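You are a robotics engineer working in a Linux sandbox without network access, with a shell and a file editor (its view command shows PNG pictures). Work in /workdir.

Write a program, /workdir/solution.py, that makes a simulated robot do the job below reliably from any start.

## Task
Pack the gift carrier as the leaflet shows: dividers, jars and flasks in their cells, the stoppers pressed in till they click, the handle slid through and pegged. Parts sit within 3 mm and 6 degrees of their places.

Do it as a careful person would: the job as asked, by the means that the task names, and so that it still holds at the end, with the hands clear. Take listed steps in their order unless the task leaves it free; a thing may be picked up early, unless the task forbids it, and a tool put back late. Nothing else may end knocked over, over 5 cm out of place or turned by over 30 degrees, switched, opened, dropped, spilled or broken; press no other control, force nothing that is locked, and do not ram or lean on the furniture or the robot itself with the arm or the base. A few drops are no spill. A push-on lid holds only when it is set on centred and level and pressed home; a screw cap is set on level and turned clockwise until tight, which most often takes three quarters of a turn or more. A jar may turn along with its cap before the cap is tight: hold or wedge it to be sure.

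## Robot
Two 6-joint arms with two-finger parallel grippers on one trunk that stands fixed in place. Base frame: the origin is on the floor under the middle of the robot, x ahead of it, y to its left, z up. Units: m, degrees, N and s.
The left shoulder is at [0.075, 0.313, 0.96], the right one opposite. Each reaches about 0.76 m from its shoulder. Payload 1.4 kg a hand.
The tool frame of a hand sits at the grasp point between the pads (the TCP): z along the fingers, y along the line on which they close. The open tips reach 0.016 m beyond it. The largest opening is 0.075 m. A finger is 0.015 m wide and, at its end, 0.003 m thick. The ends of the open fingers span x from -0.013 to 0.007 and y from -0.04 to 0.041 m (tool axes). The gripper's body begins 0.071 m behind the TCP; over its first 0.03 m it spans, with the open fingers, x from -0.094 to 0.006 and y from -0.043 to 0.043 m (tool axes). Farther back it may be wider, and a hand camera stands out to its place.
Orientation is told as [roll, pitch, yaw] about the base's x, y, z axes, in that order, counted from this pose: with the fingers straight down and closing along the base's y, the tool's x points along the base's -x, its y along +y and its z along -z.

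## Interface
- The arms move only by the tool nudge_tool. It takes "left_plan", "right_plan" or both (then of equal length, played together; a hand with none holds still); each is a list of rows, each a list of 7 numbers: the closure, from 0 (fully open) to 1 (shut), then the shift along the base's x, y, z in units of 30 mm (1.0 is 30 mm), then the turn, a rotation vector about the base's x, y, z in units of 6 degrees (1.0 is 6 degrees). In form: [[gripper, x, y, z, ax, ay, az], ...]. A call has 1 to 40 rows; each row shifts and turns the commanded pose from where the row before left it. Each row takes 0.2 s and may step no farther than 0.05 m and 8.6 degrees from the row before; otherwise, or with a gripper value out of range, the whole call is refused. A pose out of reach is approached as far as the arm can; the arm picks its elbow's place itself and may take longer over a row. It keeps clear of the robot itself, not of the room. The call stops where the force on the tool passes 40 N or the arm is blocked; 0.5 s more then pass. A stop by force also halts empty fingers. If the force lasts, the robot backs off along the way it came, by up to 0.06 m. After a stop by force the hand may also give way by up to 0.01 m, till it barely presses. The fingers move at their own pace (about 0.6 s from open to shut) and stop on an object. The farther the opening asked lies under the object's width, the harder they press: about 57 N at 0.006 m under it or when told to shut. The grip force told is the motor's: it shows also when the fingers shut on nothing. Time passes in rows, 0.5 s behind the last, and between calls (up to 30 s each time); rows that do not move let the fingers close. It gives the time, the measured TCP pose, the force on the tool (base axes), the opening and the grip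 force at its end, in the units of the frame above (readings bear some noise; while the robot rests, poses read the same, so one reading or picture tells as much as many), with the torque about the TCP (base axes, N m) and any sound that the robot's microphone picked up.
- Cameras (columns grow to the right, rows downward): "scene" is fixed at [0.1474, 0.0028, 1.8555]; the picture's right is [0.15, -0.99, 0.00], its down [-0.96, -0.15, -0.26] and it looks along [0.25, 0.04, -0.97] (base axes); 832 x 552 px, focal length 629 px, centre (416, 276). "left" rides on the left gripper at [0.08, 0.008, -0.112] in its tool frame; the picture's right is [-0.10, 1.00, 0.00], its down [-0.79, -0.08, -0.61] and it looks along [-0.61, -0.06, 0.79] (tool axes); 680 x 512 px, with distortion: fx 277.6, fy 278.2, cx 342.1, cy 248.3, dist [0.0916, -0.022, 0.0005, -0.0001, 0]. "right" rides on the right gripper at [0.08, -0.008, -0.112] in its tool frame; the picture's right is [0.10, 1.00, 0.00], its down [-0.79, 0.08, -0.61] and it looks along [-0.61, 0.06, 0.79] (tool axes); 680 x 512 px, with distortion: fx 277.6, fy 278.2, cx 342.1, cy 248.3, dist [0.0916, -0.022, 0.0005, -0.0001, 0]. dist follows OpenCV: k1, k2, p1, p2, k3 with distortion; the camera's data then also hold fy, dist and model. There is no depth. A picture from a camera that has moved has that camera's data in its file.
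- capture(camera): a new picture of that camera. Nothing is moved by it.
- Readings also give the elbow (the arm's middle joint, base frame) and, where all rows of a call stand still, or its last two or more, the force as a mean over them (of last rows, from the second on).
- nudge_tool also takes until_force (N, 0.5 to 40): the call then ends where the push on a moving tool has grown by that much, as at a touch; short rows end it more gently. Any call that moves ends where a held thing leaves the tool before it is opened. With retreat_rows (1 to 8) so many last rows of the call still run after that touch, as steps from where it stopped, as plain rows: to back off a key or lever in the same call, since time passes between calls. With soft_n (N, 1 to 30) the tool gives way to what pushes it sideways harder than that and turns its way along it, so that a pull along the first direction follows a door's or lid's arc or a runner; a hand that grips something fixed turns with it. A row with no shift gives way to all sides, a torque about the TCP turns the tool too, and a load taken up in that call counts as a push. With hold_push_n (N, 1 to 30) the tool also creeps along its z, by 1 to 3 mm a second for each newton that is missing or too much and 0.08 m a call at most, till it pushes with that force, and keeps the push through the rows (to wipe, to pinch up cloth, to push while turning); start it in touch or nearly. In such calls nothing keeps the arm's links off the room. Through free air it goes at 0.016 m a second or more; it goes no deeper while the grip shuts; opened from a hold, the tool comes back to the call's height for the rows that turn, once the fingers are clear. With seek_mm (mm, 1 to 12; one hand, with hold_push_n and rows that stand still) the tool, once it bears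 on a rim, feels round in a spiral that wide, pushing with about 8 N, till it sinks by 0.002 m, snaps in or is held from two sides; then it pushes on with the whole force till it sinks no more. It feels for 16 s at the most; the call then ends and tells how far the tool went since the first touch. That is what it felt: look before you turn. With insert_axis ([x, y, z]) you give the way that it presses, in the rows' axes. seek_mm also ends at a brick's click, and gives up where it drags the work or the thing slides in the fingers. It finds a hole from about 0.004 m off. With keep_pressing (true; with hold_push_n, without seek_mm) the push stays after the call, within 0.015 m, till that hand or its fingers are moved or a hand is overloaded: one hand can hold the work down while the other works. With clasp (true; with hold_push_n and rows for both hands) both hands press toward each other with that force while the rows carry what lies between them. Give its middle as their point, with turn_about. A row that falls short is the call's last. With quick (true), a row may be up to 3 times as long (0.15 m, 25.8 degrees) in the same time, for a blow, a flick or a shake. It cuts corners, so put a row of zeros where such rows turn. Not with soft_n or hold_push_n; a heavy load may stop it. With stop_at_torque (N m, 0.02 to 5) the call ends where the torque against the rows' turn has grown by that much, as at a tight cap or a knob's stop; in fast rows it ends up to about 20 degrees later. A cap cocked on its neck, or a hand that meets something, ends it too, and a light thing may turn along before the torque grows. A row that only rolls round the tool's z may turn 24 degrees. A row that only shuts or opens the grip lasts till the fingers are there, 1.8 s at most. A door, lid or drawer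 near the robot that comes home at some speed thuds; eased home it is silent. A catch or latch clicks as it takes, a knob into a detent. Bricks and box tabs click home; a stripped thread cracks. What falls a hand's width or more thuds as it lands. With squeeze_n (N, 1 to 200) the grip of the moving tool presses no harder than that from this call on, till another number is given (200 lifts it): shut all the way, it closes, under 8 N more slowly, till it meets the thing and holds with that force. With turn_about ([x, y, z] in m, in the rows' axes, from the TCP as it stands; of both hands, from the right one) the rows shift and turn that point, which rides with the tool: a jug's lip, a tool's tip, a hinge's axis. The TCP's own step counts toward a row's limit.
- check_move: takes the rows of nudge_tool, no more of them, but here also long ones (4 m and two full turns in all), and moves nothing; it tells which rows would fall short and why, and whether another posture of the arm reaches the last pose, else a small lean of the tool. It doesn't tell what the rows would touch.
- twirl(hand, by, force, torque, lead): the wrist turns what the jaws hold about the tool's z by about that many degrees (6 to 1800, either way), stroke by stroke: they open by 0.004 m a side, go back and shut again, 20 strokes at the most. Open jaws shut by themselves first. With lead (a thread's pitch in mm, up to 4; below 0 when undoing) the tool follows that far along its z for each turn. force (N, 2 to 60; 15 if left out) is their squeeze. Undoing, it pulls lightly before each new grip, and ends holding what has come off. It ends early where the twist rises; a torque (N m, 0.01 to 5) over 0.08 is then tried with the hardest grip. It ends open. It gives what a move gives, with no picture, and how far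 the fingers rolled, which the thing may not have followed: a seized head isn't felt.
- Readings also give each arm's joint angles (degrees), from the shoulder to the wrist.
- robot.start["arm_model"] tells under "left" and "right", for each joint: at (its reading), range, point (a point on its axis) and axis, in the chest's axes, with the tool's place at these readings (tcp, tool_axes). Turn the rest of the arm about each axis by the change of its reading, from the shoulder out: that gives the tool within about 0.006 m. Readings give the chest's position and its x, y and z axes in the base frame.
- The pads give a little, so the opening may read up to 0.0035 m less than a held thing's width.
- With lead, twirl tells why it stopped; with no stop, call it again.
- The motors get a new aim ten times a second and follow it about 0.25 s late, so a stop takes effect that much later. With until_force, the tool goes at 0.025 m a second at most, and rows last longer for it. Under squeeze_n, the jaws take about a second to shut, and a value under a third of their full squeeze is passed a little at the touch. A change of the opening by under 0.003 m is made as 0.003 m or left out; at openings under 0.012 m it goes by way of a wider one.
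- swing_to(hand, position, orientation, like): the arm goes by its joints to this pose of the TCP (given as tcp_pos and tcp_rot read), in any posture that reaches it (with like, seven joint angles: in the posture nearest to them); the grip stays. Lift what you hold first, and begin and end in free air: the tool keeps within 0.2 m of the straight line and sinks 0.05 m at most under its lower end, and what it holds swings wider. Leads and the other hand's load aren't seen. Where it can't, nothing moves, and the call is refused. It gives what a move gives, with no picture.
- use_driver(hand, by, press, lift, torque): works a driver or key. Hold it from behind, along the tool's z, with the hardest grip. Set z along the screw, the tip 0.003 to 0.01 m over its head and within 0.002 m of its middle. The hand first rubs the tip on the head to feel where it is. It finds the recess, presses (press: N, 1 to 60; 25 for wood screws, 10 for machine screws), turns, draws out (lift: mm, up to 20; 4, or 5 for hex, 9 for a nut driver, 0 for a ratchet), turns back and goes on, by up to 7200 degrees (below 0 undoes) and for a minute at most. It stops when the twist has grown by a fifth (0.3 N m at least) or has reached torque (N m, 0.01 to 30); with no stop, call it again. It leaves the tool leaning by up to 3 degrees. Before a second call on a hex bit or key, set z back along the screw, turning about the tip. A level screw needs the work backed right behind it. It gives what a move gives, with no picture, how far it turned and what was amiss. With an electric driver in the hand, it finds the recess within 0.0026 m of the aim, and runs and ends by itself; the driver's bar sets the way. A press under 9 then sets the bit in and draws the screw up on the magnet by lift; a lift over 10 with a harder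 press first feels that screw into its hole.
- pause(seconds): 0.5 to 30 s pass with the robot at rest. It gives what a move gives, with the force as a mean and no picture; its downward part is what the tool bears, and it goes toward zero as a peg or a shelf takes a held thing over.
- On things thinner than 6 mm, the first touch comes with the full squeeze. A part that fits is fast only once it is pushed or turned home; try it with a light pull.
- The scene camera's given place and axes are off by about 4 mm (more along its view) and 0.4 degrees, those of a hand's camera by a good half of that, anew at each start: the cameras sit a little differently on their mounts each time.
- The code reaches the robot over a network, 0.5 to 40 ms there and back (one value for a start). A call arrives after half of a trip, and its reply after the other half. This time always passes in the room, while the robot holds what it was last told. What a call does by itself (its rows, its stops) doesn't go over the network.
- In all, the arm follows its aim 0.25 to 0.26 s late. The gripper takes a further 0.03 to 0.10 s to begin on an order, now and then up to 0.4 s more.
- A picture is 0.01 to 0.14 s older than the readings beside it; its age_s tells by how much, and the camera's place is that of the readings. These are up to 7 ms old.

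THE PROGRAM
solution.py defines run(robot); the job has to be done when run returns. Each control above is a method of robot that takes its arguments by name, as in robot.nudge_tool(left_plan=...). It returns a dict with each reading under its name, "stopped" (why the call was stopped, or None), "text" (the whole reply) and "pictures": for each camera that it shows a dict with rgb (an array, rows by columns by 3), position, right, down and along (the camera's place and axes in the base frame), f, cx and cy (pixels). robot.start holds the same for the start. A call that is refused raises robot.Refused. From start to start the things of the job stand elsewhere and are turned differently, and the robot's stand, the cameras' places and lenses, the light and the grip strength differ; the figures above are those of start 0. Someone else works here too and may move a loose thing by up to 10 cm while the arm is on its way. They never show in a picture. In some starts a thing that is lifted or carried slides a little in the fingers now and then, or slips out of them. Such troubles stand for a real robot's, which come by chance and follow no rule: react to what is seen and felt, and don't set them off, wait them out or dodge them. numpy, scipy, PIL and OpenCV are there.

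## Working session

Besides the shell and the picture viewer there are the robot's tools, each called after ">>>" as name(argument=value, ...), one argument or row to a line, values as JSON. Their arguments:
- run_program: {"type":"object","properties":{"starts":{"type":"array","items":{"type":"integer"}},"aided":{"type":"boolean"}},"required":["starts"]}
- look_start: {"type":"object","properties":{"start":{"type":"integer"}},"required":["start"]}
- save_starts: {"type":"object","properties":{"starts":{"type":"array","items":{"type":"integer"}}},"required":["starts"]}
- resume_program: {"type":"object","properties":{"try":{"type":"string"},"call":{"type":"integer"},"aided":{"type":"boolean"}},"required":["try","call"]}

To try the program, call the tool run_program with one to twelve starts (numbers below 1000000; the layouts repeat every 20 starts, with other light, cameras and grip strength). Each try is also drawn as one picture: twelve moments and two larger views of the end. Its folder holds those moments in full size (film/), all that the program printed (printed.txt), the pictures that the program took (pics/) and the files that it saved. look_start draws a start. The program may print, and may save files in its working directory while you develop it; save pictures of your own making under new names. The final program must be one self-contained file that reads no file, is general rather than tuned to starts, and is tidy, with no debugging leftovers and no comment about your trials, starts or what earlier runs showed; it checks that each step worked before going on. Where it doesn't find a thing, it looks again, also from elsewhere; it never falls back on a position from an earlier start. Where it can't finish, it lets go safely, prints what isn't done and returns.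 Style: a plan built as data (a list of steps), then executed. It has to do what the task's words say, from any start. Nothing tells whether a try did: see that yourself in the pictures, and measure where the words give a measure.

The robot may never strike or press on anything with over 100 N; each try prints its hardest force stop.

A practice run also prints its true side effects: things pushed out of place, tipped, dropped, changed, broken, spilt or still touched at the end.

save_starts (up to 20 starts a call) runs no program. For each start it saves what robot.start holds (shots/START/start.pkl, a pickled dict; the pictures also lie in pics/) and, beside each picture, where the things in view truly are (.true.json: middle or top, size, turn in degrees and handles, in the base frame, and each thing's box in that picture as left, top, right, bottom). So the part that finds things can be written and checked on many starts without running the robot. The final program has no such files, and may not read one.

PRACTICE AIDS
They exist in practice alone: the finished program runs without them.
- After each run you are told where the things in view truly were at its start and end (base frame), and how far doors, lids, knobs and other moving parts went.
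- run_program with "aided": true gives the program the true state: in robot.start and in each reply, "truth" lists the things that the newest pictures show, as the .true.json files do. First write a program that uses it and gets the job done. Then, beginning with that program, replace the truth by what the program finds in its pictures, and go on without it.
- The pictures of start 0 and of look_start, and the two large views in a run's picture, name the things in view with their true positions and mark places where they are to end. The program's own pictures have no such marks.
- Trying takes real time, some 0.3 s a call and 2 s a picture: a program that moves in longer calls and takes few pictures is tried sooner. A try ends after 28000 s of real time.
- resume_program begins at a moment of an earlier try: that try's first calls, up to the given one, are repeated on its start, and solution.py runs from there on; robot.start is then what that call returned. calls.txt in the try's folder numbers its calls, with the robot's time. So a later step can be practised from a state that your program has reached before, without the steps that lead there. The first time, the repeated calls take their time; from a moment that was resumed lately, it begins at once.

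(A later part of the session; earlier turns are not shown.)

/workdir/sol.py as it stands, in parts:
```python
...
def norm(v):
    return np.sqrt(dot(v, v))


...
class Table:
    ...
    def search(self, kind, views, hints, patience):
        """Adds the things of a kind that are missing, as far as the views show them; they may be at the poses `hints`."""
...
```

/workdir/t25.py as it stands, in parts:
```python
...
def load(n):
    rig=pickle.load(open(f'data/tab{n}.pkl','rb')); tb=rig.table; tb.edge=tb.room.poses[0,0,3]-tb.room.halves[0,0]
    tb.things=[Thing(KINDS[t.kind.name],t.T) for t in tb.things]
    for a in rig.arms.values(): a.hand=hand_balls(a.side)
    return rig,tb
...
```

```bash
cd /workdir && awk '/STEP 11 the/{p=1} /STEP 11.5/{p=0} p' runs/044_start83/dev.txt | cut -c1-260
```

```text
 561 STEP 11 the apricot jar at 65 
 561  pick apricot jar left at 364.3 324.0 818.3 up 1.00 grip -1.3 0.0 92.7 lean -35 tilt 35 cost 0.6 play 7.5
 565    fit apricot jar ll 0.75 n360 d 1.7 0.1 -0.0 -0.1 -0.8 0.0 err 1.3 0.8 -0.1 tilt 1/0
 572    creep l 1.5/0 0.9/1 0.7/1 0.6/-0 0.6/-0 1.1/-0 0.4/-0 lead 1.4 -0.6 0.6 F 0.3 0.7 1.4
 573    opening 45.7 56.8
 579    fit carrier lr 0.61 n532 d -1.8 1.4 0.0 0.0 0.0 0.3 
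 579    fit apricot jar lr 0.62 n262 d -2.1 2.6 -0.2 0.5 0.4 -0.0 err -0.9 0.2 0.1 tilt 3/4
 591    creep l 10.5/2 3.5/4 3.3/1 0.3/1 1.6g2 0.9g1 0.4g-0 0.5g0 0.6g0 0.5g0 1.4g0 0.8g-0 lead 4.4 -7.6 1.8 F 0.1 0.3 0.0
 593    fit carrier lr 0.66 n514 d 1.4 0.4 0.0 0.0 -0.0 0.1 
 593    fit apricot jar lr 0.67 n190 d 0.1 -0.7 -0.5 0.2 0.5 0.0 err -0.8 -0.6 -0.4 tilt 1/2
 602    creep l 1.0/-1 1.4/-0 0.5/-1 1.3/2 0.6g2 0.5/-3 0.3/-1 0.6/1 lead 2.7 -6.1 2.1 F -0.3 -0.2 3.0
 606    fit carrier lr 0.70 n600 d -0.0 -0.8 0.1 0.0 -0.0 -0.2 
 606    fit apricot jar lr 0.72 n236 d -0.4 1.2 0.3 -1.2 0.0 0.0 err -0.5 -0.2 -0.4 tilt 1/0
 607 NOT done 11 t 846 real 871 mine -1.9 -0.1 0.3 | true -2.2 0.3 0.5 tilt 0
 607 STEP 11 the apricot jar at 65 
 608  pick apricot jar right at 326.8 -59.8 814.1 up 1.00 grip 0.5 0.0 93.0 lean -0 tilt 1 cost 0.4 play 7.5
 612    fit apricot jar rr 0.62 n273 d -0.9 -0.4 -1.1 0.2 0.8 -0.0 err -1.5 -0.5 -1.4 tilt 1/0
 619    creep r 1.3/2 0.1/2 0.3/0 1.0/-0 0.4/-0 0.7/1 0.7/0 lead 1.6 -0.1 -1.8 F -0.3 -0.3 1.9
 620    opening 46.9 56.2
 626    fit carrier rl 0.72 n685 d 0.1 -1.0 0.1 -0.0 0.0 -0.0 
 626    fit apricot jar rl 0.66 n104 d 1.1 -2.6 1.4 -0.3 -0.1 0.0 err 0.5 -1.9 1.0 tilt 1/1
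 631    creep r 1.7/-2 1.0/0 0.4/2 0.3/1 0.1g2 lead 2.2 -0.5 -1.1 F 2.5 4.6 6.4
 635    fit carrier rl 0.70 n752 d 0.6 -0.7 -0.0 0.0 0.0 -0.2 
 635    fit apricot jar rl 0.69 n224 d -1.1 1.6 -0.2 -1.9 -0.6 -0.0 err -0.0 -0.7 -0.8 tilt 2/0
 636 NOT done 11 t 888 real 914 mine -2.3 -1.4 -0.2 | true -3.2 -1.7 0.5 tilt 0
 636 STEP 11 the apricot jar at 65 
 636  pick apricot jar right at 325.9 -61.1 813.7 up 1.00 grip 0.5 0.0 93.0 lean -0 tilt 2 cost 0.4 play 7.5
 640    fit apricot jar rr 0.62 n235 d -1.1 0.5 -0.5 -0.3 0.3 -0.0 err -1.1 -0.2 -1.3 tilt 2/0
 647    creep r 2.3/1 0.8/1 0.7/1 0.2/-0 0.1/-0 0.1/-1 0.3/0 lead 1.8 -1.0 -0.9 F 0.0 -0.2 2.5
 648    opening 46.9 56.4
 654    fit carrier rl 0.69 n500 d 0.1 0.4 0.1 -0.0 0.0 0.0 
 654    fit apricot jar rl 0.60 n141 d 0.3 -0.7 -1.5 -0.1 -0.2 0.0 err -0.5 -1.0 0.0 tilt 0/2
 659    creep r 0.9/-1 0.6/0 1.0/-1 0.8/1 0.2g1 lead 1.1 -0.9 -0.5 F 0.4 2.4 4.1
 663    fit carrier rl 0.67 n549 d -0.4 -0.7 0.1 0.0 0.0 0.0 
 663    fit apricot jar rl 0.70 n216 d -0.9 2.0 -0.3 -1.2 -0.1 0.0 err -1.1 -0.2 -1.0 tilt 1/0
 664 NOT done 11 t 920 real 945 mine -2.7 -0.4 -0.4 | true -3.2 0.3 0.5 tilt 0
 664 STEP 11 the apricot jar at 65 
 664  pick apricot jar right at 326.6 -61.0 813.8 up 1.00 grip 0.5 0.0 93.0 lean -0 tilt 1 cost 0.4 play 7.5
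 668    fit apricot jar rr 0.61 n265 d -0.2 0.9 1.1 0.6 -0.5 0.0 err -1.3 0.7 0.1 tilt 1/0
 675    creep r 1.6/-1 0.7/1 1.3/2 0.5/1 0.7/1 0.5/1 0.6/0 lead 0.1 0.8 -2.0 F -0.5 -0.7 2.3
 676    opening 46.0 56.1
 682    fit carrier rl 0.71 n647 d 0.2 0.6 -0.0 -0.0 0.0 -0.0 
 682    fit apricot jar rl 0.63 n152 d -0.1 -0.5 -0.6 -0.5 0.3 -0.0 err -0.4 -1.2 -0.9 tilt 1/1
 686    creep r 1.9/-2 1.2/0 0.3/1 1.8/2 lead -0.6 -0.4 -0.7 F 0.1 0.5 -0.9
 689    fit carrier rl 0.72 n651 d 0.0 0.3 0.0 -0.0 0.0 0.0 
 689    fit apricot jar rl 0.64 n144 d -0.1 0.1 -0.3 -0.2 0.1 -0.0 err 0.0 -0.7 -1.2 tilt 0/1
 694    creep r 1.2/-0 0.2/-0 0.8/1 0.5/0 0.3g0 lead -0.7 0.7 -1.0 F 2.4 4.8 3.6
 698    fit carrier rl 0.69 n751 d -0.3 0.3 0.0 0.0 0.0 0.0 
 698    fit apricot jar rl 0.74 n206 d -1.1 1.5 -0.0 -1.2 -0.1 0.0 err -0.4 -0.7 -0.7 tilt 1/0
 699 done 11 t 960 real 986 mine -1.3 -0.8 -0.1 | true -2.2 -0.7 0.5 tilt 0
```

```bash
cd /workdir && cat src/k_plan.py
```

```text
# ---------------------------------------------------------------- choosing grips

BACK_OFF = 56 * MM


class Stand:
    """A pose at which a thing is taken or left; it comes and goes along `way`.

    `choices` are the poses that will do for the hand, with the play of the open fingers on each side and a cost.
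    A thing may be let go some millimetres `short` of its place. A card may be taken `askew` by some degrees, for it gives
    in its rack, and what can roll may be taken some millimetres `aside`. At the far end of its way it is turned by `swing` degrees.
    """

    def __init__(self, T, way, plays=(10, 7, 4.5), short=(), askew=(), aside=(), swing=0):
        self.T, self.way, self.swing = T, np.asarray(way, float), swing
        hinge = pose(p=47 * MM * EZ)
        poses = ([T] + [moved(T, unit(way) * each * MM) for each in short]
                 + [T @ hinge @ pose(turn(EX * each * DEG)) @ inverse(hinge) for each in askew]
                 + [moved(T, unit(np.cross(EZ, T[:3, 2])) * each * MM) for each in aside])
        self.choices = [(each, play * MM, rank + 0.5 * tight) for rank, each in enumerate(poses) for tight, play in enumerate(plays)]

    def has_on_its_way(self, thing):
        offset = thing.middle - carry(self.T, thing.kind.middle[None])[0]
        aside = offset - unit(self.way) * np.clip(offset @ unit(self.way), 0, norm(self.way))
        return norm(aside) < 8 * MM and norm(step_to(thing.twin_near(self.T), self.T)[3:]) < 15 * DEG

    def lift(self, T, side):
        """The motion that takes a thing from one of the choices to the far end of its way."""
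        return pose(turn(EZ * self.swing * SIDES[side] * DEG), self.T[:3, 3] + self.way) @ pose(p=-T[:3, 3])


class Hold:
    """A way to have the hand on a thing at a stand: the thing's pose, the fingers' play and what it costs."""

    def __init__(self, T, play, cost):
        self.T, self.play, self.cost = T, play, cost


def backed(tools, distance):
    return tools @ pose(p=-distance * EZ)


def comfort(arm, tools, widths, play, lift, around, own, daring):
    """What it costs an arm to have its hand at each of a stack of poses on a thing, which comes or goes by the motion `lift`.

    The hand has to be clear of the solids `around`, less `daring`, and of the thing's `own` while it is open.
    """
    far = lift @ tools
    stages = [(tools, 0, around), (tools, play, around + own), (backed(tools, BACK_OFF / 2), play, around + own),
              (backed(tools, BACK_OFF), play, around + own), (far, 0, around)]
    way = (far - tools)[:, :3, 3]
    stages += [(moved(tools, way * share), 0, around) for share in np.linspace(0, 1, int(norm(way).min() / 0.025) + 2)[1:-1]]
    angles = np.array([arm.chain.solve(stage[0]) for stage in stages])
    slack = arm.chain.slack(angles).min(axis=0)
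    off_axis = norm(arm.chain.frames(angles[0])[1][:, 4, :2] - arm.chain.base[:2])
    live = np.flatnonzero((slack > 2 * DEG) & (off_axis > 0.11))
    room, cost = np.full(len(tools), np.inf), np.full(len(tools), np.inf)
    for q, (_, spare, solids) in zip(angles, stages):
        if len(live):
            balls = arm.balls(q[live], np.minimum(widths[live] + 2 * spare, OPEN))
            room[live] = np.minimum(room[live], solids.gap(*balls, most=10 * MM).min(axis=-1))
            live = live[room[live] > -daring]
    cost[live] = (3 * np.exp(-room[live] / (2 * MM)) + 2 * np.exp(-slack[live] / (6 * DEG))
                  + 0.8 * angle_between(tools[live, :3, 2], -EZ) ** 2 + 0.3 * (angles[0, live, 4:] ** 2) @ [1, 0.3])
    return cost


def holds(rig, arm, thing, stand, grips, widths, daring=0.0):
    """For each grip: the best way for an arm to have it on a thing at a stand. What is on its way in is not turned round."""
    kind, around, own = thing.kind, rig.surroundings(thing), thing.solids + rig.table.riders(thing)
    twins = inverse(thing.twin_near(stand.T)) @ thing.T[None] if thing is arm.held and stand.has_on_its_way(thing) else kind.twins
    best = [Hold(stand.T, 0, np.inf)] * len(grips)
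    for T, play, price in stand.choices:
        tools = T @ twins @ grips[:, None]
        costs = np.full(tools.shape[:2], np.inf)
        worth_it = (tools[..., 2, 2] < 0) & np.array([[hold.cost > price + 1.5] for hold in best])
        if worth_it.any():
            costs[worth_it] = price + comfort(arm, tools[worth_it], widths[np.nonzero(worth_it)[0]], play,
                                              stand.lift(T, arm.side), around, own.at(T @ inverse(thing.twin_near(T))), daring)
        best = [Hold(T @ twins[row.argmin()], play, row.min()) if row.min() < hold.cost else hold for hold, row in zip(best, costs)]
    return best


def free_spots(rig, thing, count):
    """Places on the table or a board, well apart, with room for a thing and a hand, and the room of each."""
    table, size = rig.table, thing.kind.radius
    solids = table.solids(thing) + table.fittings
    level = cv2.morphologyEx(np.uint8(table.ground < BOARD), cv2.MORPH_GRADIENT, np.ones((3, 3))) == 0
    room, headroom = (
        cv2.distanceTransform(np.uint8(mask & (solids.gap(AREA + (table.ground + height)[..., None] * EZ, most=6 * MM) > 3 * MM)),
                              cv2.DIST_L2, 5) * CELL for mask, height in ((table.open & level, 6 * MM), (table.open, 36 * MM)))
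    reach = np.array([np.abs(norm(AREA[..., :2] - arm.chain.base[:2]) - 0.37) for arm in rig.arms.values()])
    worth = np.where(room > min(size, 30 * MM) + 6 * MM, np.minimum(room, size + 15 * MM) + 0.7 * np.minimum(headroom, 0.11), -9)
    for place in table.bad_spots:
        worth[norm(AREA[..., :2] - place[:2]) < size + 20 * MM] = -9
    for number in range(count):
        cell = np.unravel_index(np.argmax(worth - 0.3 * [*reach, *[reach.max(axis=0)] * 2][number % 4]), worth.shape)
        if worth[cell] > 0:
            yield AREA[cell] + table.ground[cell] * EZ, room[cell]
        worth[norm(AREA - AREA[cell]) < size + 40 * MM] = -9


def stopovers(rig, thing):
    """Stands at which a thing can be put down to be taken anew, each with a cost."""
    kind = thing.kind
    table, solids = rig.table, rig.table.solids(thing) + rig.table.fittings
    for place, room in free_spots(rig, thing, 8):
        for rest in kind.stopovers:
            upright = kind.round and rest[2, 2] > 0.9
            for yaw in [0] if upright else np.arange(0, 360 if kind.round else 180, 30) * DEG:
                T = pose(turn(yaw * EZ), place) @ moved(rest, -carry(rest, kind.middle[None])[0] * [1, 1, 0])
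                under = cell_of(carry(T, kind.core))
                if (table.open[under] & (table.ground[under] == place[2])).all() and solids.gap(carry(T, kind.skin) + 5 * MM * EZ).min() > 4 * MM:
                    yield Stand(T, 35 * MM * EZ, (9,)), 2 + 4 * (kind.filled and not upright) + 2 * np.exp(-room / (40 * MM))


def shared(giver, kind, grip, width, costs):
    """The `costs` of the other hand's grips, for each twin of a card; infinite where the giver's hand, in its grip, is in the way."""
    middles, radii, spread = giver.rig.other(giver).hand
    tools, solids = kind.twins @ kind.grips[:, None], (giver.body + finger_solids(width + ROOM)).at(grip)
    room = solids.gap(carry(np.array([tools, backed(tools, BACK_OFF)]), middles + ROOM * spread), radii).min(axis=(0, -1))
    return np.where(room > ROOM, costs[:, None], np.inf)


def first_leg(rig, thing, way_out, goal):
    """The arm, the grip, the hold and the next stand on the cheapest way to bring a thing to its goal.

    For a thing that has been shunned before, very tight holds will do, and a card may be passed from hand to hand.
    """
    kind, arms = thing.kind, list(rig.arms.values())
    askew = np.array([5, 10, 15]) * np.sign(thing.T[0, 1]) if kind.tint is CARD and thing.T[2, 2] > 0.9 and not thing.step else ()
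    here = Stand(thing.T, way_out, (7.5, 3.5), askew=askew, aside=(3.5, -3.5) if kind.round and abs(thing.T[2, 2]) < 0.7 else ())
    for daring in (0, 3 * MM, 6 * MM)[:2 + bool(thing.shunned)]:
        stands, tolls, found = [here, goal], [0, 0], []
        for more in ([], stopovers(rig, thing))[:1 if thing.step or kind.tint is CARD or kind.shape is CARRIER else 2]:
            for stand, toll in more:
                stands.append(stand)
                tolls.append(toll)
            found += [[holds(rig, arm, thing, stand, kind.grips, kind.widths, daring) for arm in arms] for stand in stands[len(found):]]
            costs = np.array([[[hold.cost for hold in row] for row in rows] for rows in found])
            costs[0] += thing.handicap
            legs = np.array([(costs + cost + kind.costs).min(axis=(1, 2)) + toll + 0.1 for cost, toll in zip(costs, tolls)])
            total, before = dijkstra(legs, indices=1, return_predecessors=True)
            if total[0] < 8 or not np.isfinite(costs[0]).any():
                break
        if before[0] >= 0:
            arm, grip = np.unravel_index((costs[0] + costs[before[0]] + kind.costs).argmin(), costs.shape[1:])
            return arms[arm], grip, found[0][arm][grip], stands[before[0]]
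        if kind.tint is CARD and thing.shunned and daring:
            ways = [(costs[0, arm, grip] + shared(arms[arm], kind, kind.grips[grip], kind.widths[grip], costs[1, 1 - arm]).min(), arm, grip)
                    for arm, grip in np.argwhere(np.isfinite(costs[0]))]
            cost, arm, grip = min(ways, default=(np.inf, 0, 0))
            if np.isfinite(cost):
                return arms[arm], grip, found[0][arm][grip], goal
    thing.shunned += 1
    raise NoWay(f"no way to handle the {kind.name}")


def meeting(rig, giver, goal):
    """Where the other hand can take a card over, in a grip that will do at its goal: the giver's angles, the grip and a twin."""
    thing, taker, draw, count = giver.held, rig.other(giver), rig.draw, 40000
    kind, around = thing.kind, rig.surroundings(thing)
    costs = np.array([hold.cost for hold in holds(rig, taker, thing, goal, kind.grips, kind.widths)])
    costs = shared(giver, kind, inverse(giver.grip), giver.opening, costs)
    poses = pose(turn(draw.normal(0, 2, (count, 3))), draw.uniform([0.3, -0.2, 0.92], [0.55, 0.2, 1.12], (count, 3)))
    grips, twins = np.unravel_index(draw.choice(np.argsort(costs, axis=None)[:12], count), costs.shape)
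    costs, twins = costs[grips, twins], kind.twins[twins]
    tools = {giver: poses @ inverse(giver.grip), taker: poses @ twins @ kind.grips[grips]}
    q = {arm: arm.chain.solve(np.stack([tool, backed(tool, BACK_OFF)], 1)) for arm, tool in tools.items()}
    slack = np.min([arm.chain.slack(q[arm]) for arm in q], axis=(0, 2))
    for k in np.argsort(costs - np.minimum(slack, 25 * DEG) / (5 * DEG))[:400]:
        if slack[k] > 6 * DEG and np.isfinite(costs[k]) and all(
                arm.clearance(q[arm][k], around + rig.other(arm).solids(q[rig.other(arm)][k, 0]), ROOM).min() > 0.7 * ROOM for arm in q):
            return q[giver][k, 0], grips[k], twins[k]
    raise NoWay(f"the {kind.name} cannot be handed over")


def vantage(rig, arm, points, across, solids, screens):
    """Joint angles from which a hand's camera sees the points well, looking along the axis `across` if it can."""
    count, draw, centre = 20000, rig.draw, points.mean(axis=0)
    bearing, rise, roll, pitch = draw.uniform([-180, 8, -180, -28], [180, 70, 180, 4], (count, 4)).T[..., None] * DEG
    distance = draw.uniform(0.16, 0.42, (count, 1))
    along_ray = turn(bearing * EZ) @ turn((np.pi / 2 + rise) * EY) @ turn(roll * EZ)
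    cameras = pose(along_ray @ turn(pitch * EX), centre - distance * along_ray[..., 2])
    q = arm.chain.solve(cameras @ inverse(arm.chain.mount))
    worth = (0.25 + np.abs(along_ray[..., 2] @ across) ** 2) / distance[:, 0] - 0.5 * norm(np.nan_to_num(q - arm.q) * JOINT_COST)
    live = np.flatnonzero((arm.chain.slack(q) > 7 * DEG) & (np.abs(q[:, 4]) < 65 * DEG)
                          & (norm(arm.chain.frames(q)[1][:, 4, :2] - arm.chain.base[:2]) > 0.12))
    batches = np.array_split(live[np.argsort(-worth[live])], len(live) // 300 + 1)
    live = list(itertools.islice((k for batch in batches for k in batch[arm.clearance(q[batch], solids, OPEN) > 1.4 * ROOM]), 80))
    if not len(live):
        raise NoWay(f"the {arm.side} camera cannot get a view")
    return q[max(live, key=lambda k: worth[k] * (1 - screens.hides(points, cameras[k, :3, 3]).mean()) ** 2)]


def side_view(rig, arm, thing, tool):
    """Joint angles not far from a pose of the tool, from which the camera sees a thing from one side, past the shut fingers."""
    shifts = rig.draw.uniform([-60, -60, -45], [30, 60, 0], (120, 3)) * MM
    tools, points, screens = tool @ pose(p=shifts), carry(thing.T, thing.kind.probes), rig.table.screens(thing)
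    q, fingers = arm.chain.solve(tools), finger_solids(0)
    room = np.min([arm.clearance(q, rig.obstacles(arm), opening) for opening in (0, OPEN / 2, OPEN)], axis=0)
    live = np.flatnonzero((arm.chain.slack(q) > 4 * DEG) & (room > 0.8 * ROOM))

    def worth(k):
        hidden = (screens + fingers.at(tools[k])).hides(points, (tools[k] @ arm.chain.mount)[:3, 3])
        return (1 - hidden.mean()) * (0.04 + abs(shifts[k, 1] + 8 * MM * SIDES[arm.side])) / (0.2 + norm(shifts[k]))

    if not len(live):
        raise NoWay(f"there is no room beside the {thing.kind.name}")
    return q[max(live, key=worth)]


def berth_for_carrier(rig, carrier):
    """The pose, square and near the robot, to which the carrier can be slid, or its own if that is as good."""
    table = rig.table
    around = table.solids(carrier) + table.fittings
    outline = carrier.kind.skin[(carrier.kind.skin[:, 2] < 30 * MM) & (np.abs(carrier.kind.skin[:, :2]) > [0.1, 0.07]).any(axis=1)]
    x, y, yaw = np.meshgrid(np.arange(0.30, 0.5, 0.01), carrier.T[1, 3] + np.arange(-0.06, 0.061, 0.006), np.arange(-105, -74, 5) * DEG)
    poses = np.r_[carrier.T[None], pose(turn(yaw.reshape(-1, 1) * EZ), np.c_[x.ravel(), y.ravel(), np.full(x.size, TABLE)])]
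    poses = poses[(poses[:, 0, 3] > table.edge + 0.088) | (np.arange(len(poses)) == 0)]
    gaps = around.gap(carry(poses, outline[::3])).min(axis=1)
    cost = (((poses[:, 0, 3] - 0.36) / 0.04) ** 2 + (poses[:, 1, 3] / 0.15) ** 2 + ((heading(poses[:, :3, 0]) / DEG + 90) / 8) ** 2
            + 6 * np.exp(-gaps / (8 * MM)))
    cost[0] -= 1.5
    for k in np.argsort(cost):
        passed = stepped(carrier.T, step_to(carrier.T, poses[k]) * np.linspace(0, 1, 12)[:, None])
        if k == 0 or around.gap(carry(passed, outline)).min() > min(6 * MM, gaps[0] - 2 * MM):
            return poses[k] if k else None
```

```bash
cd /workdir && cat > t82.py <<'E'
import glob,re,sys,numpy as np,collections
P=collections.defaultdict(list)
for f in sorted(glob.glob('runs/0*/dev.txt')):
    if int(f[5:8])<34: continue
    H=collections.defaultdict(list); arm=None
    for l in open(f):
        m=re.search(r' pick .* (left|right) at.*lean (\S+)',l)
        if m: arm=m[1][0]+m[2]
        m=re.search(r'done (\d+) .*mine (\S+) (\S+) (\S+) \| true (\S+) (\S+) (\S+) tilt',l)
        if m and int(m[1]) in(3,4,5,9,10,11):
            a=np.array([float(x) for x in m.groups()[1:]]); H[int(m[1])].append((arm,a))
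    for k,h in H.items():
        if len(h)>1: print(f[5:16],k,'  '.join('%s %.1f,%.1f (%.1f,%.1f)'%(a,*v[[0,1,3,4]]) for a,v in h))
        for i,(a,v) in enumerate(h): P[k,min(i,1),a[0]].append(v)
for k in sorted(P):
    a=np.array(P[k]); a=a[np.abs(a).max(1)<6]; print(k,len(a),'mine',a[:,:2].mean(0).round(1),a[:,:2].std(0).round(1),'true',a[:,3:5].mean(0).round(1),a[:,3:5].std(0).round(1))
E
python t82.py
```

```text
035_start42 5 l42 -2.0,2.0 (-2.5,0.7)  l-7 -0.5,-1.0 (0.4,-1.4)
035_start42 10 l-21 -0.4,-1.9 (0.3,-1.5)  l-21 -0.6,-0.3 (0.3,-0.5)  l-28 -0.7,1.1 (0.4,1.5)
035_start45 5 l35 -1.9,0.4 (-2.1,0.5)  l-14 0.4,-0.3 (0.9,-0.5)
035_start45 11 l-35 -1.9,-1.0 (-1.1,0.5)  r-0 -0.6,-0.2 (-1.1,0.5)
035_start46 5 l-70 -2.3,0.7 (-3.0,-0.1)  l-7 0.2,0.1 (2.0,-1.3)
035_start49 11 l-28 -2.1,1.1 (-2.6,1.4)  r-7 -0.6,0.3 (-1.6,0.4)
035_start50 10 l-21 -2.6,-1.7 (-2.1,-1.5)  l-21 0.1,-0.5 (0.9,-0.5)
035_start51 5 l-14 1.9,0.6 (1.9,-0.5)  l-7 0.0,0.3 (-0.1,-0.5)
035_start52 10 l-21 -2.1,-1.2 (-2.1,-0.5)  l-7 -0.2,-0.3 (-0.1,-0.5)
035_start52 11 l-35 -2.8,-2.7 (-3.1,-3.5)  r-7 0.6,0.2 (0.9,-0.5)
039_start51 11 r-42 0.2,1.7 (-0.1,1.5)  r-0 -0.0,-0.9 (-1.1,-0.5)
039_start51 4 r-14 -1.3,0.9 (-1.1,0.5)  r-14 -0.8,-0.7 (-1.1,-1.5)
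039_start51 10 r-7 0.9,-0.1 (-0.1,0.5)  r-7 -1.1,-1.2 (-0.1,-1.5)
040_start66 11 l-35 -2.1,-0.8 (-2.8,-0.8)  r-7 0.3,1.3 (0.4,2.0)
040_start67 4 l-21 0.8,2.0 (0.9,1.5)  r-14 -0.0,0.4 (-0.1,0.5)  r-14 -1.5,1.2 (-1.1,0.5)
040_start70 3 l-42 1.3,-1.5 (2.4,-2.7)  r-7 -0.5,0.1 (-0.5,-1.6)
040_start70 4 l-14 2.5,2.8 (3.5,2.4)  l-14 0.7,2.3 (0.5,2.5)  l-14 0.3,0.4 (0.5,0.5)
040_start70 10 l-21 -2.3,0.9 (-2.6,1.5)  l-21 0.1,0.4 (0.3,0.5)
040_start71 3 l-42 1.4,-0.4 (0.9,-0.5)  r-7 0.1,0.1 (-0.1,-0.5)
040_start71 5 l-14 0.4,2.5 (0.9,1.5)  l-7 1.9,1.7 (1.9,1.5)  l-7 -0.3,-0.1 (0.9,-0.5)
040_start72 5 l-7 0.4,2.0 (1.3,2.4)  l-7 0.0,1.4 (0.3,2.4)
040_start72 9 l-0 2.7,-3.2 (3.5,-1.6)  l-0 0.9,0.1 (0.4,1.4)
040_start72 10 l-21 -1.7,-0.5 (-1.5,0.5)  l-21 1.2,0.1 (1.4,1.5)
040_start74 4 l-21 1.8,-0.1 (2.8,0.6)  r-14 -1.0,-0.0 (-1.2,0.5)
040_start74 11 l-28 -1.3,-1.2 (-0.9,-0.3)  r-7 -2.0,-1.2 (-0.9,-0.3)  r-0 -1.0,-0.9 (-0.9,-0.3)
041_start76 3 l-35 1.8,-0.9 (0.9,-0.5)  r-7 0.7,-1.2 (-0.1,-1.5)
041_start78 3 l14 1.0,1.9 (0.5,3.4)  l14 0.8,0.0 (-0.5,-0.6)
041_start78 5 l-7 0.5,-0.6 (0.4,-1.4)  l-7 0.3,-0.1 (-0.6,-1.4)
041_start78 10 l-21 -2.9,-0.5 (-2.7,-0.5)  l-21 0.3,-0.8 (0.3,-0.5)
041_start81 3 l-42 1.1,-0.6 (1.3,-0.1)  l-42 0.9,0.5 (1.4,0.9)
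041_start81 4 l-21 3.7,1.5 (3.3,2.3)  l-21 0.0,0.6 (0.2,0.6)
041_start82 5 l35 -0.9,2.4 (-0.5,2.6)  l-7 0.9,1.7 (0.9,0.5)  l-7 -0.8,0.0 (-0.1,-0.5)
041_start82 11 l-28 -1.2,-0.2 (-1.1,0.5)  r-0 -1.7,-1.1 (-1.1,-0.5)  r-0 -0.1,-0.6 (-0.1,-0.5)
044_start83 11 l-35 -1.9,-0.1 (-2.2,0.3)  r-0 -2.3,-1.4 (-3.2,-1.7)  r-0 -2.7,-0.4 (-3.2,0.3)  r-0 -1.3,-0.8 (-2.2,-0.7)
044_start84 5 l-14 1.3,1.1 (1.7,1.3)  l-7 0.0,1.3 (0.7,2.3)
044_start84 11 l-35 -1.7,-0.3 (-1.9,-0.3)  r-0 -0.2,-0.8 (-0.9,-1.3)
044_start85 4 l-28 0.7,1.5 (-0.1,1.5)  r-14 -0.6,1.1 (-1.1,1.5)
044_start86 5 l-56 -1.5,1.2 (-1.4,1.0)  l-7 1.9,1.6 (2.6,1.8)  l-7 -0.9,-0.5 (-1.5,0.0)
044_start87 3 l-49 -0.5,2.1 (-0.7,1.6)  r-7 -0.8,-0.0 (-0.6,-0.4)
044_start87 5 l35 -2.4,1.0 (-1.7,1.3)  l-7 1.6,0.1 (3.3,-0.6)  l-14 0.7,-0.3 (1.3,-0.6)
044_start87 11 l-28 -0.9,-1.6 (-0.5,-1.4)  r-0 -0.5,-0.9 (-0.5,-0.4)  r-0 -2.4,-1.1 (-3.5,-1.4)  r-0 -0.9,-1.2 (-1.5,-1.4)
044_start88 10 l-21 -2.1,0.5 (-1.0,0.4)  l-21 0.1,1.5 (1.0,1.5)
044_start89 3 l-35 2.4,-1.1 (2.5,-1.7)  r-7 0.2,-0.9 (-0.5,-1.6)
044_start90 4 l-14 0.8,-1.3 (0.4,-1.5)  l-14 -0.7,0.8 (-1.7,1.5)
044_start90 9 l-0 0.6,-0.5 (1.9,-0.5)  l-0 -0.1,-0.8 (0.9,-0.5)
(3, 0, 'l') 31 mine [ 0.5 -0.2] [0.9 1. ] true [ 0.4 -0.2] [1.  1.3]
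(3, 0, 'r') 1 mine [-0.3  1. ] [0. 0.] true [-1.1  0.5] [0. 0.]
(3, 1, 'l') 2 mine [0.8 0.2] [0.  0.2] true [0.4 0.2] [1.  0.8]
(3, 1, 'r') 5 mine [-0.1 -0.4] [0.5 0.6] true [-0.4 -1.1] [0.2 0.5]
(4, 0, 'l') 31 mine [0.6 0.4] [0.9 0.9] true [0.4 0.4] [1.2 1. ]
(4, 0, 'r') 1 mine [-1.3  0.9] [0. 0.] true [-1.1  0.5] [0. 0.]
(4, 1, 'l') 4 mine [0.1 1. ] [0.5 0.7] true [-0.1  1.3] [0.9 0.8]
(4, 1, 'r') 5 mine [-0.8  0.4] [0.5 0.7] true [-0.9  0.3] [0.4 1. ]
(5, 0, 'l') 31 mine [-0.3  0.5] [1.1 0.9] true [-0.1  0.3] [1.2 0.9]
(5, 1, 'l') 15 mine [0.4 0.4] [0.9 0.9] true [0.9 0.1] [1.2 1.3]
(9, 0, 'l') 31 mine [ 0.1 -0.1] [0.7 0.9] true [ 0.7 -0.1] [0.9 0.9]
(9, 1, 'l') 2 mine [ 0.4 -0.4] [0.5 0.5] true [0.6 0.4] [0.2 1. ]
(10, 0, 'l') 29 mine [-0.9 -0.2] [0.9 0.7] true [-0.8  0.1] [1.  0.9]
(10, 0, 'r') 1 mine [ 0.9 -0.1] [0. 0.] true [-0.1  0.5] [0. 0.]
(10, 1, 'l') 8 mine [0.  0.2] [0.6 0.8] true [0.6 0.4] [0.5 0.9]
(10, 1, 'r') 1 mine [-1.1 -1.2] [0. 0.] true [-0.1 -1.5] [0. 0.]
(11, 0, 'l') 28 mine [-1.1 -0.2] [0.7 0.8] true [-1.1  0.1] [0.8 1.1]
(11, 0, 'r') 1 mine [0.2 1.7] [0. 0.] true [-0.1  1.5] [0. 0.]
(11, 1, 'r') 16 mine [-1.  -0.6] [1.  0.7] true [-1.3 -0.4] [1.2 0.9]
```

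```bash
cd /workdir && cat > t83.py <<'E'
import glob,re,sys,pickle,numpy as np,collections
np.set_printoptions(precision=2,suppress=True,linewidth=200)
R=[]
for f in sorted(glob.glob('runs/0*/dev.txt')):
    if int(f[5:8])<34: continue
    try: L=pickle.load(open(f.replace('dev.txt','log.pkl'),'rb'))
    except Exception: continue
    rel=[(L[i-1],L[i]) for i in range(1,len(L)) if L[i-1]['held'] and not L[i]['held'] and L[i-1]['side']==L[i]['side'] and ('jar' in L[i-1]['held'] or 'flask' in L[i-1]['held'])]
    for l in open(f):
        m=re.search(r'(\d+) (?:NOT )?done (\d+) .*mine (\S+) (\S+) (\S+) \| true (\S+) (\S+) (\S+) tilt',l)
        if m and int(m[2]) in(3,4,5,9,10,11):
            a=np.array([float(x) for x in m.groups()[2:]]); n=int(m[1]); c=[r for r in rel if n-8<r[1]['n']<n]
            if not c or np.abs(a).max()>6: continue
            b,e=c[-1]; base=lambda v:np.array([v[1],-v[0]])
            T=b['read']; y=T[:2,1]/np.linalg.norm(T[:2,1]); x=np.array([y[1],-y[0]]); x*=np.sign(x@T[:2,0]); A=np.array([x,y])
            R.append(np.r_[int(m[2]),b['side']=='left',A@base(a[:2]),A@base(a[3:5]),A@(e['read']-T)[:2,3]*1000,(e['read']-T)[2,3]*1000,A@np.array(b['F'][:2]),b['F'][2],x@T[:2,2],T[2,1],A@(b['aim']-T)[:2,3]*1000])
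R=np.array(R); names='step left mx my tx ty sx sy sz Fx Fy Fz lean roll ax ay'.split(); print(len(R)); print(names)
for nm,S in(('flask',R[R[:,0]<6]),('jar',R[R[:,0]>6])):
    print(nm,len(S),'\nmean',S.mean(0),'\nsd  ',S.std(0)); C=np.corrcoef(S.T)
    for i in range(2,6): print(names[i],'  ',C[i])
for k in(3,4,5,9,10,11):
    for s in(0,1):
        S=R[(R[:,0]==k)&(R[:,1]==s)]
        if len(S)>3: print(len(S),S.mean(0))
E
python t83.py
```

```text
243
['step', 'left', 'mx', 'my', 'tx', 'ty', 'sx', 'sy', 'sz', 'Fx', 'Fy', 'Fz', 'lean', 'roll', 'ax', 'ay']
flask 126 
mean [ 4.06  0.9  -0.45 -0.06 -0.46 -0.09 -0.9   0.4   0.12 -0.32 -0.1   1.25 -0.27 -0.01 -2.25  0.49] 
sd   [0.82 0.29 1.07 0.77 1.18 1.04 1.4  1.17 1.15 3.16 2.58 2.62 0.35 0.03 2.34 1.84]
mx    [ 0.08 -0.03  1.   -0.06  0.89  0.01  0.32  0.07  0.1   0.16 -0.02 -0.05  0.41  0.1   0.38  0.13]
my    [ 0.08 -0.15 -0.06  1.    0.    0.78 -0.   -0.04 -0.12 -0.1   0.24 -0.03 -0.1   0.03  0.03 -0.01]
tx    [ 0.05 -0.04  0.89  0.    1.    0.11  0.2   0.08  0.08  0.16 -0.02 -0.04  0.29  0.14  0.27  0.13]
ty    [-0.08 -0.25  0.01  0.78  0.11  1.    0.   -0.1  -0.05 -0.02  0.28 -0.03 -0.11  0.13  0.01 -0.05]
jar 117 
mean [10.1   0.84  0.2   0.32 -0.18  0.43 -1.76  0.17  0.47  0.55  0.3   2.87 -0.31 -0.01 -3.24 -0.67] 
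sd   [0.81 0.37 1.1  0.79 1.25 0.89 2.31 0.79 1.67 2.56 2.   2.87 0.24 0.04 3.18 1.68]
mx    [ 0.12  0.48  1.    0.21  0.88  0.13 -0.23 -0.19  0.1   0.28  0.14  0.07 -0.43 -0.15 -0.49 -0.26]
my    [ 0.29 -0.08  0.21  1.    0.23  0.78 -0.13 -0.24  0.09 -0.11  0.13  0.09 -0.18  0.01 -0.1  -0.23]
tx    [ 0.2   0.36  0.88  0.23  1.    0.14 -0.25 -0.15  0.17  0.27  0.16 -0.01 -0.47 -0.1  -0.47 -0.25]
ty    [ 0.14  0.12  0.13  0.78  0.14  1.   -0.17 -0.08  0.16 -0.06  0.08  0.12 -0.27  0.01 -0.15 -0.1 ]
6 [ 3.    0.    0.15  0.12  0.12  0.84 -0.67 -0.34 -0.37  2.12  1.26  1.3  -0.11  0.   -0.89 -0.34]
33 [ 3.    1.   -0.53 -0.18 -0.54 -0.26 -1.35  1.61  0.8   0.11 -0.11  0.49 -0.59 -0.01 -3.    2.4 ]
6 [ 4.    0.   -0.87  0.47 -0.78  0.6  -0.64 -0.24 -0.58 -2.31  0.36 -0.3  -0.26 -0.   -2.36 -0.37]
35 [ 4.    1.   -0.71 -0.15 -0.64  0.04 -1.7  -0.14 -0.24 -1.1   0.03  2.69 -0.31 -0.02 -3.8  -0.64]
46 [ 5.    1.   -0.23  0.01 -0.31 -0.28 -0.02  0.12  0.06 -0.1  -0.43  0.89 -0.02 -0.01 -0.7   0.2 ]
33 [ 9.    1.   -0.14 -0.14 -0.68  0.19  0.04  0.46 -0.72 -0.34  0.67  3.4  -0.1  -0.   -0.53  1.02]
37 [10.    1.    0.5   0.55  0.08  0.55 -2.51 -0.15  0.91  0.66  0.06  2.95 -0.43 -0.02 -4.75 -1.44]
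17 [11.    0.   -1.07  0.47 -1.31  0.18 -0.16 -0.07 -0.1  -0.43  0.53  1.36 -0.08  0.    0.2  -0.86]
28 [11.    1.    1.01  0.47  0.77  0.73 -3.98  0.39  1.66  2.17  0.22  2.9  -0.56 -0.02 -6.68 -1.42]
```

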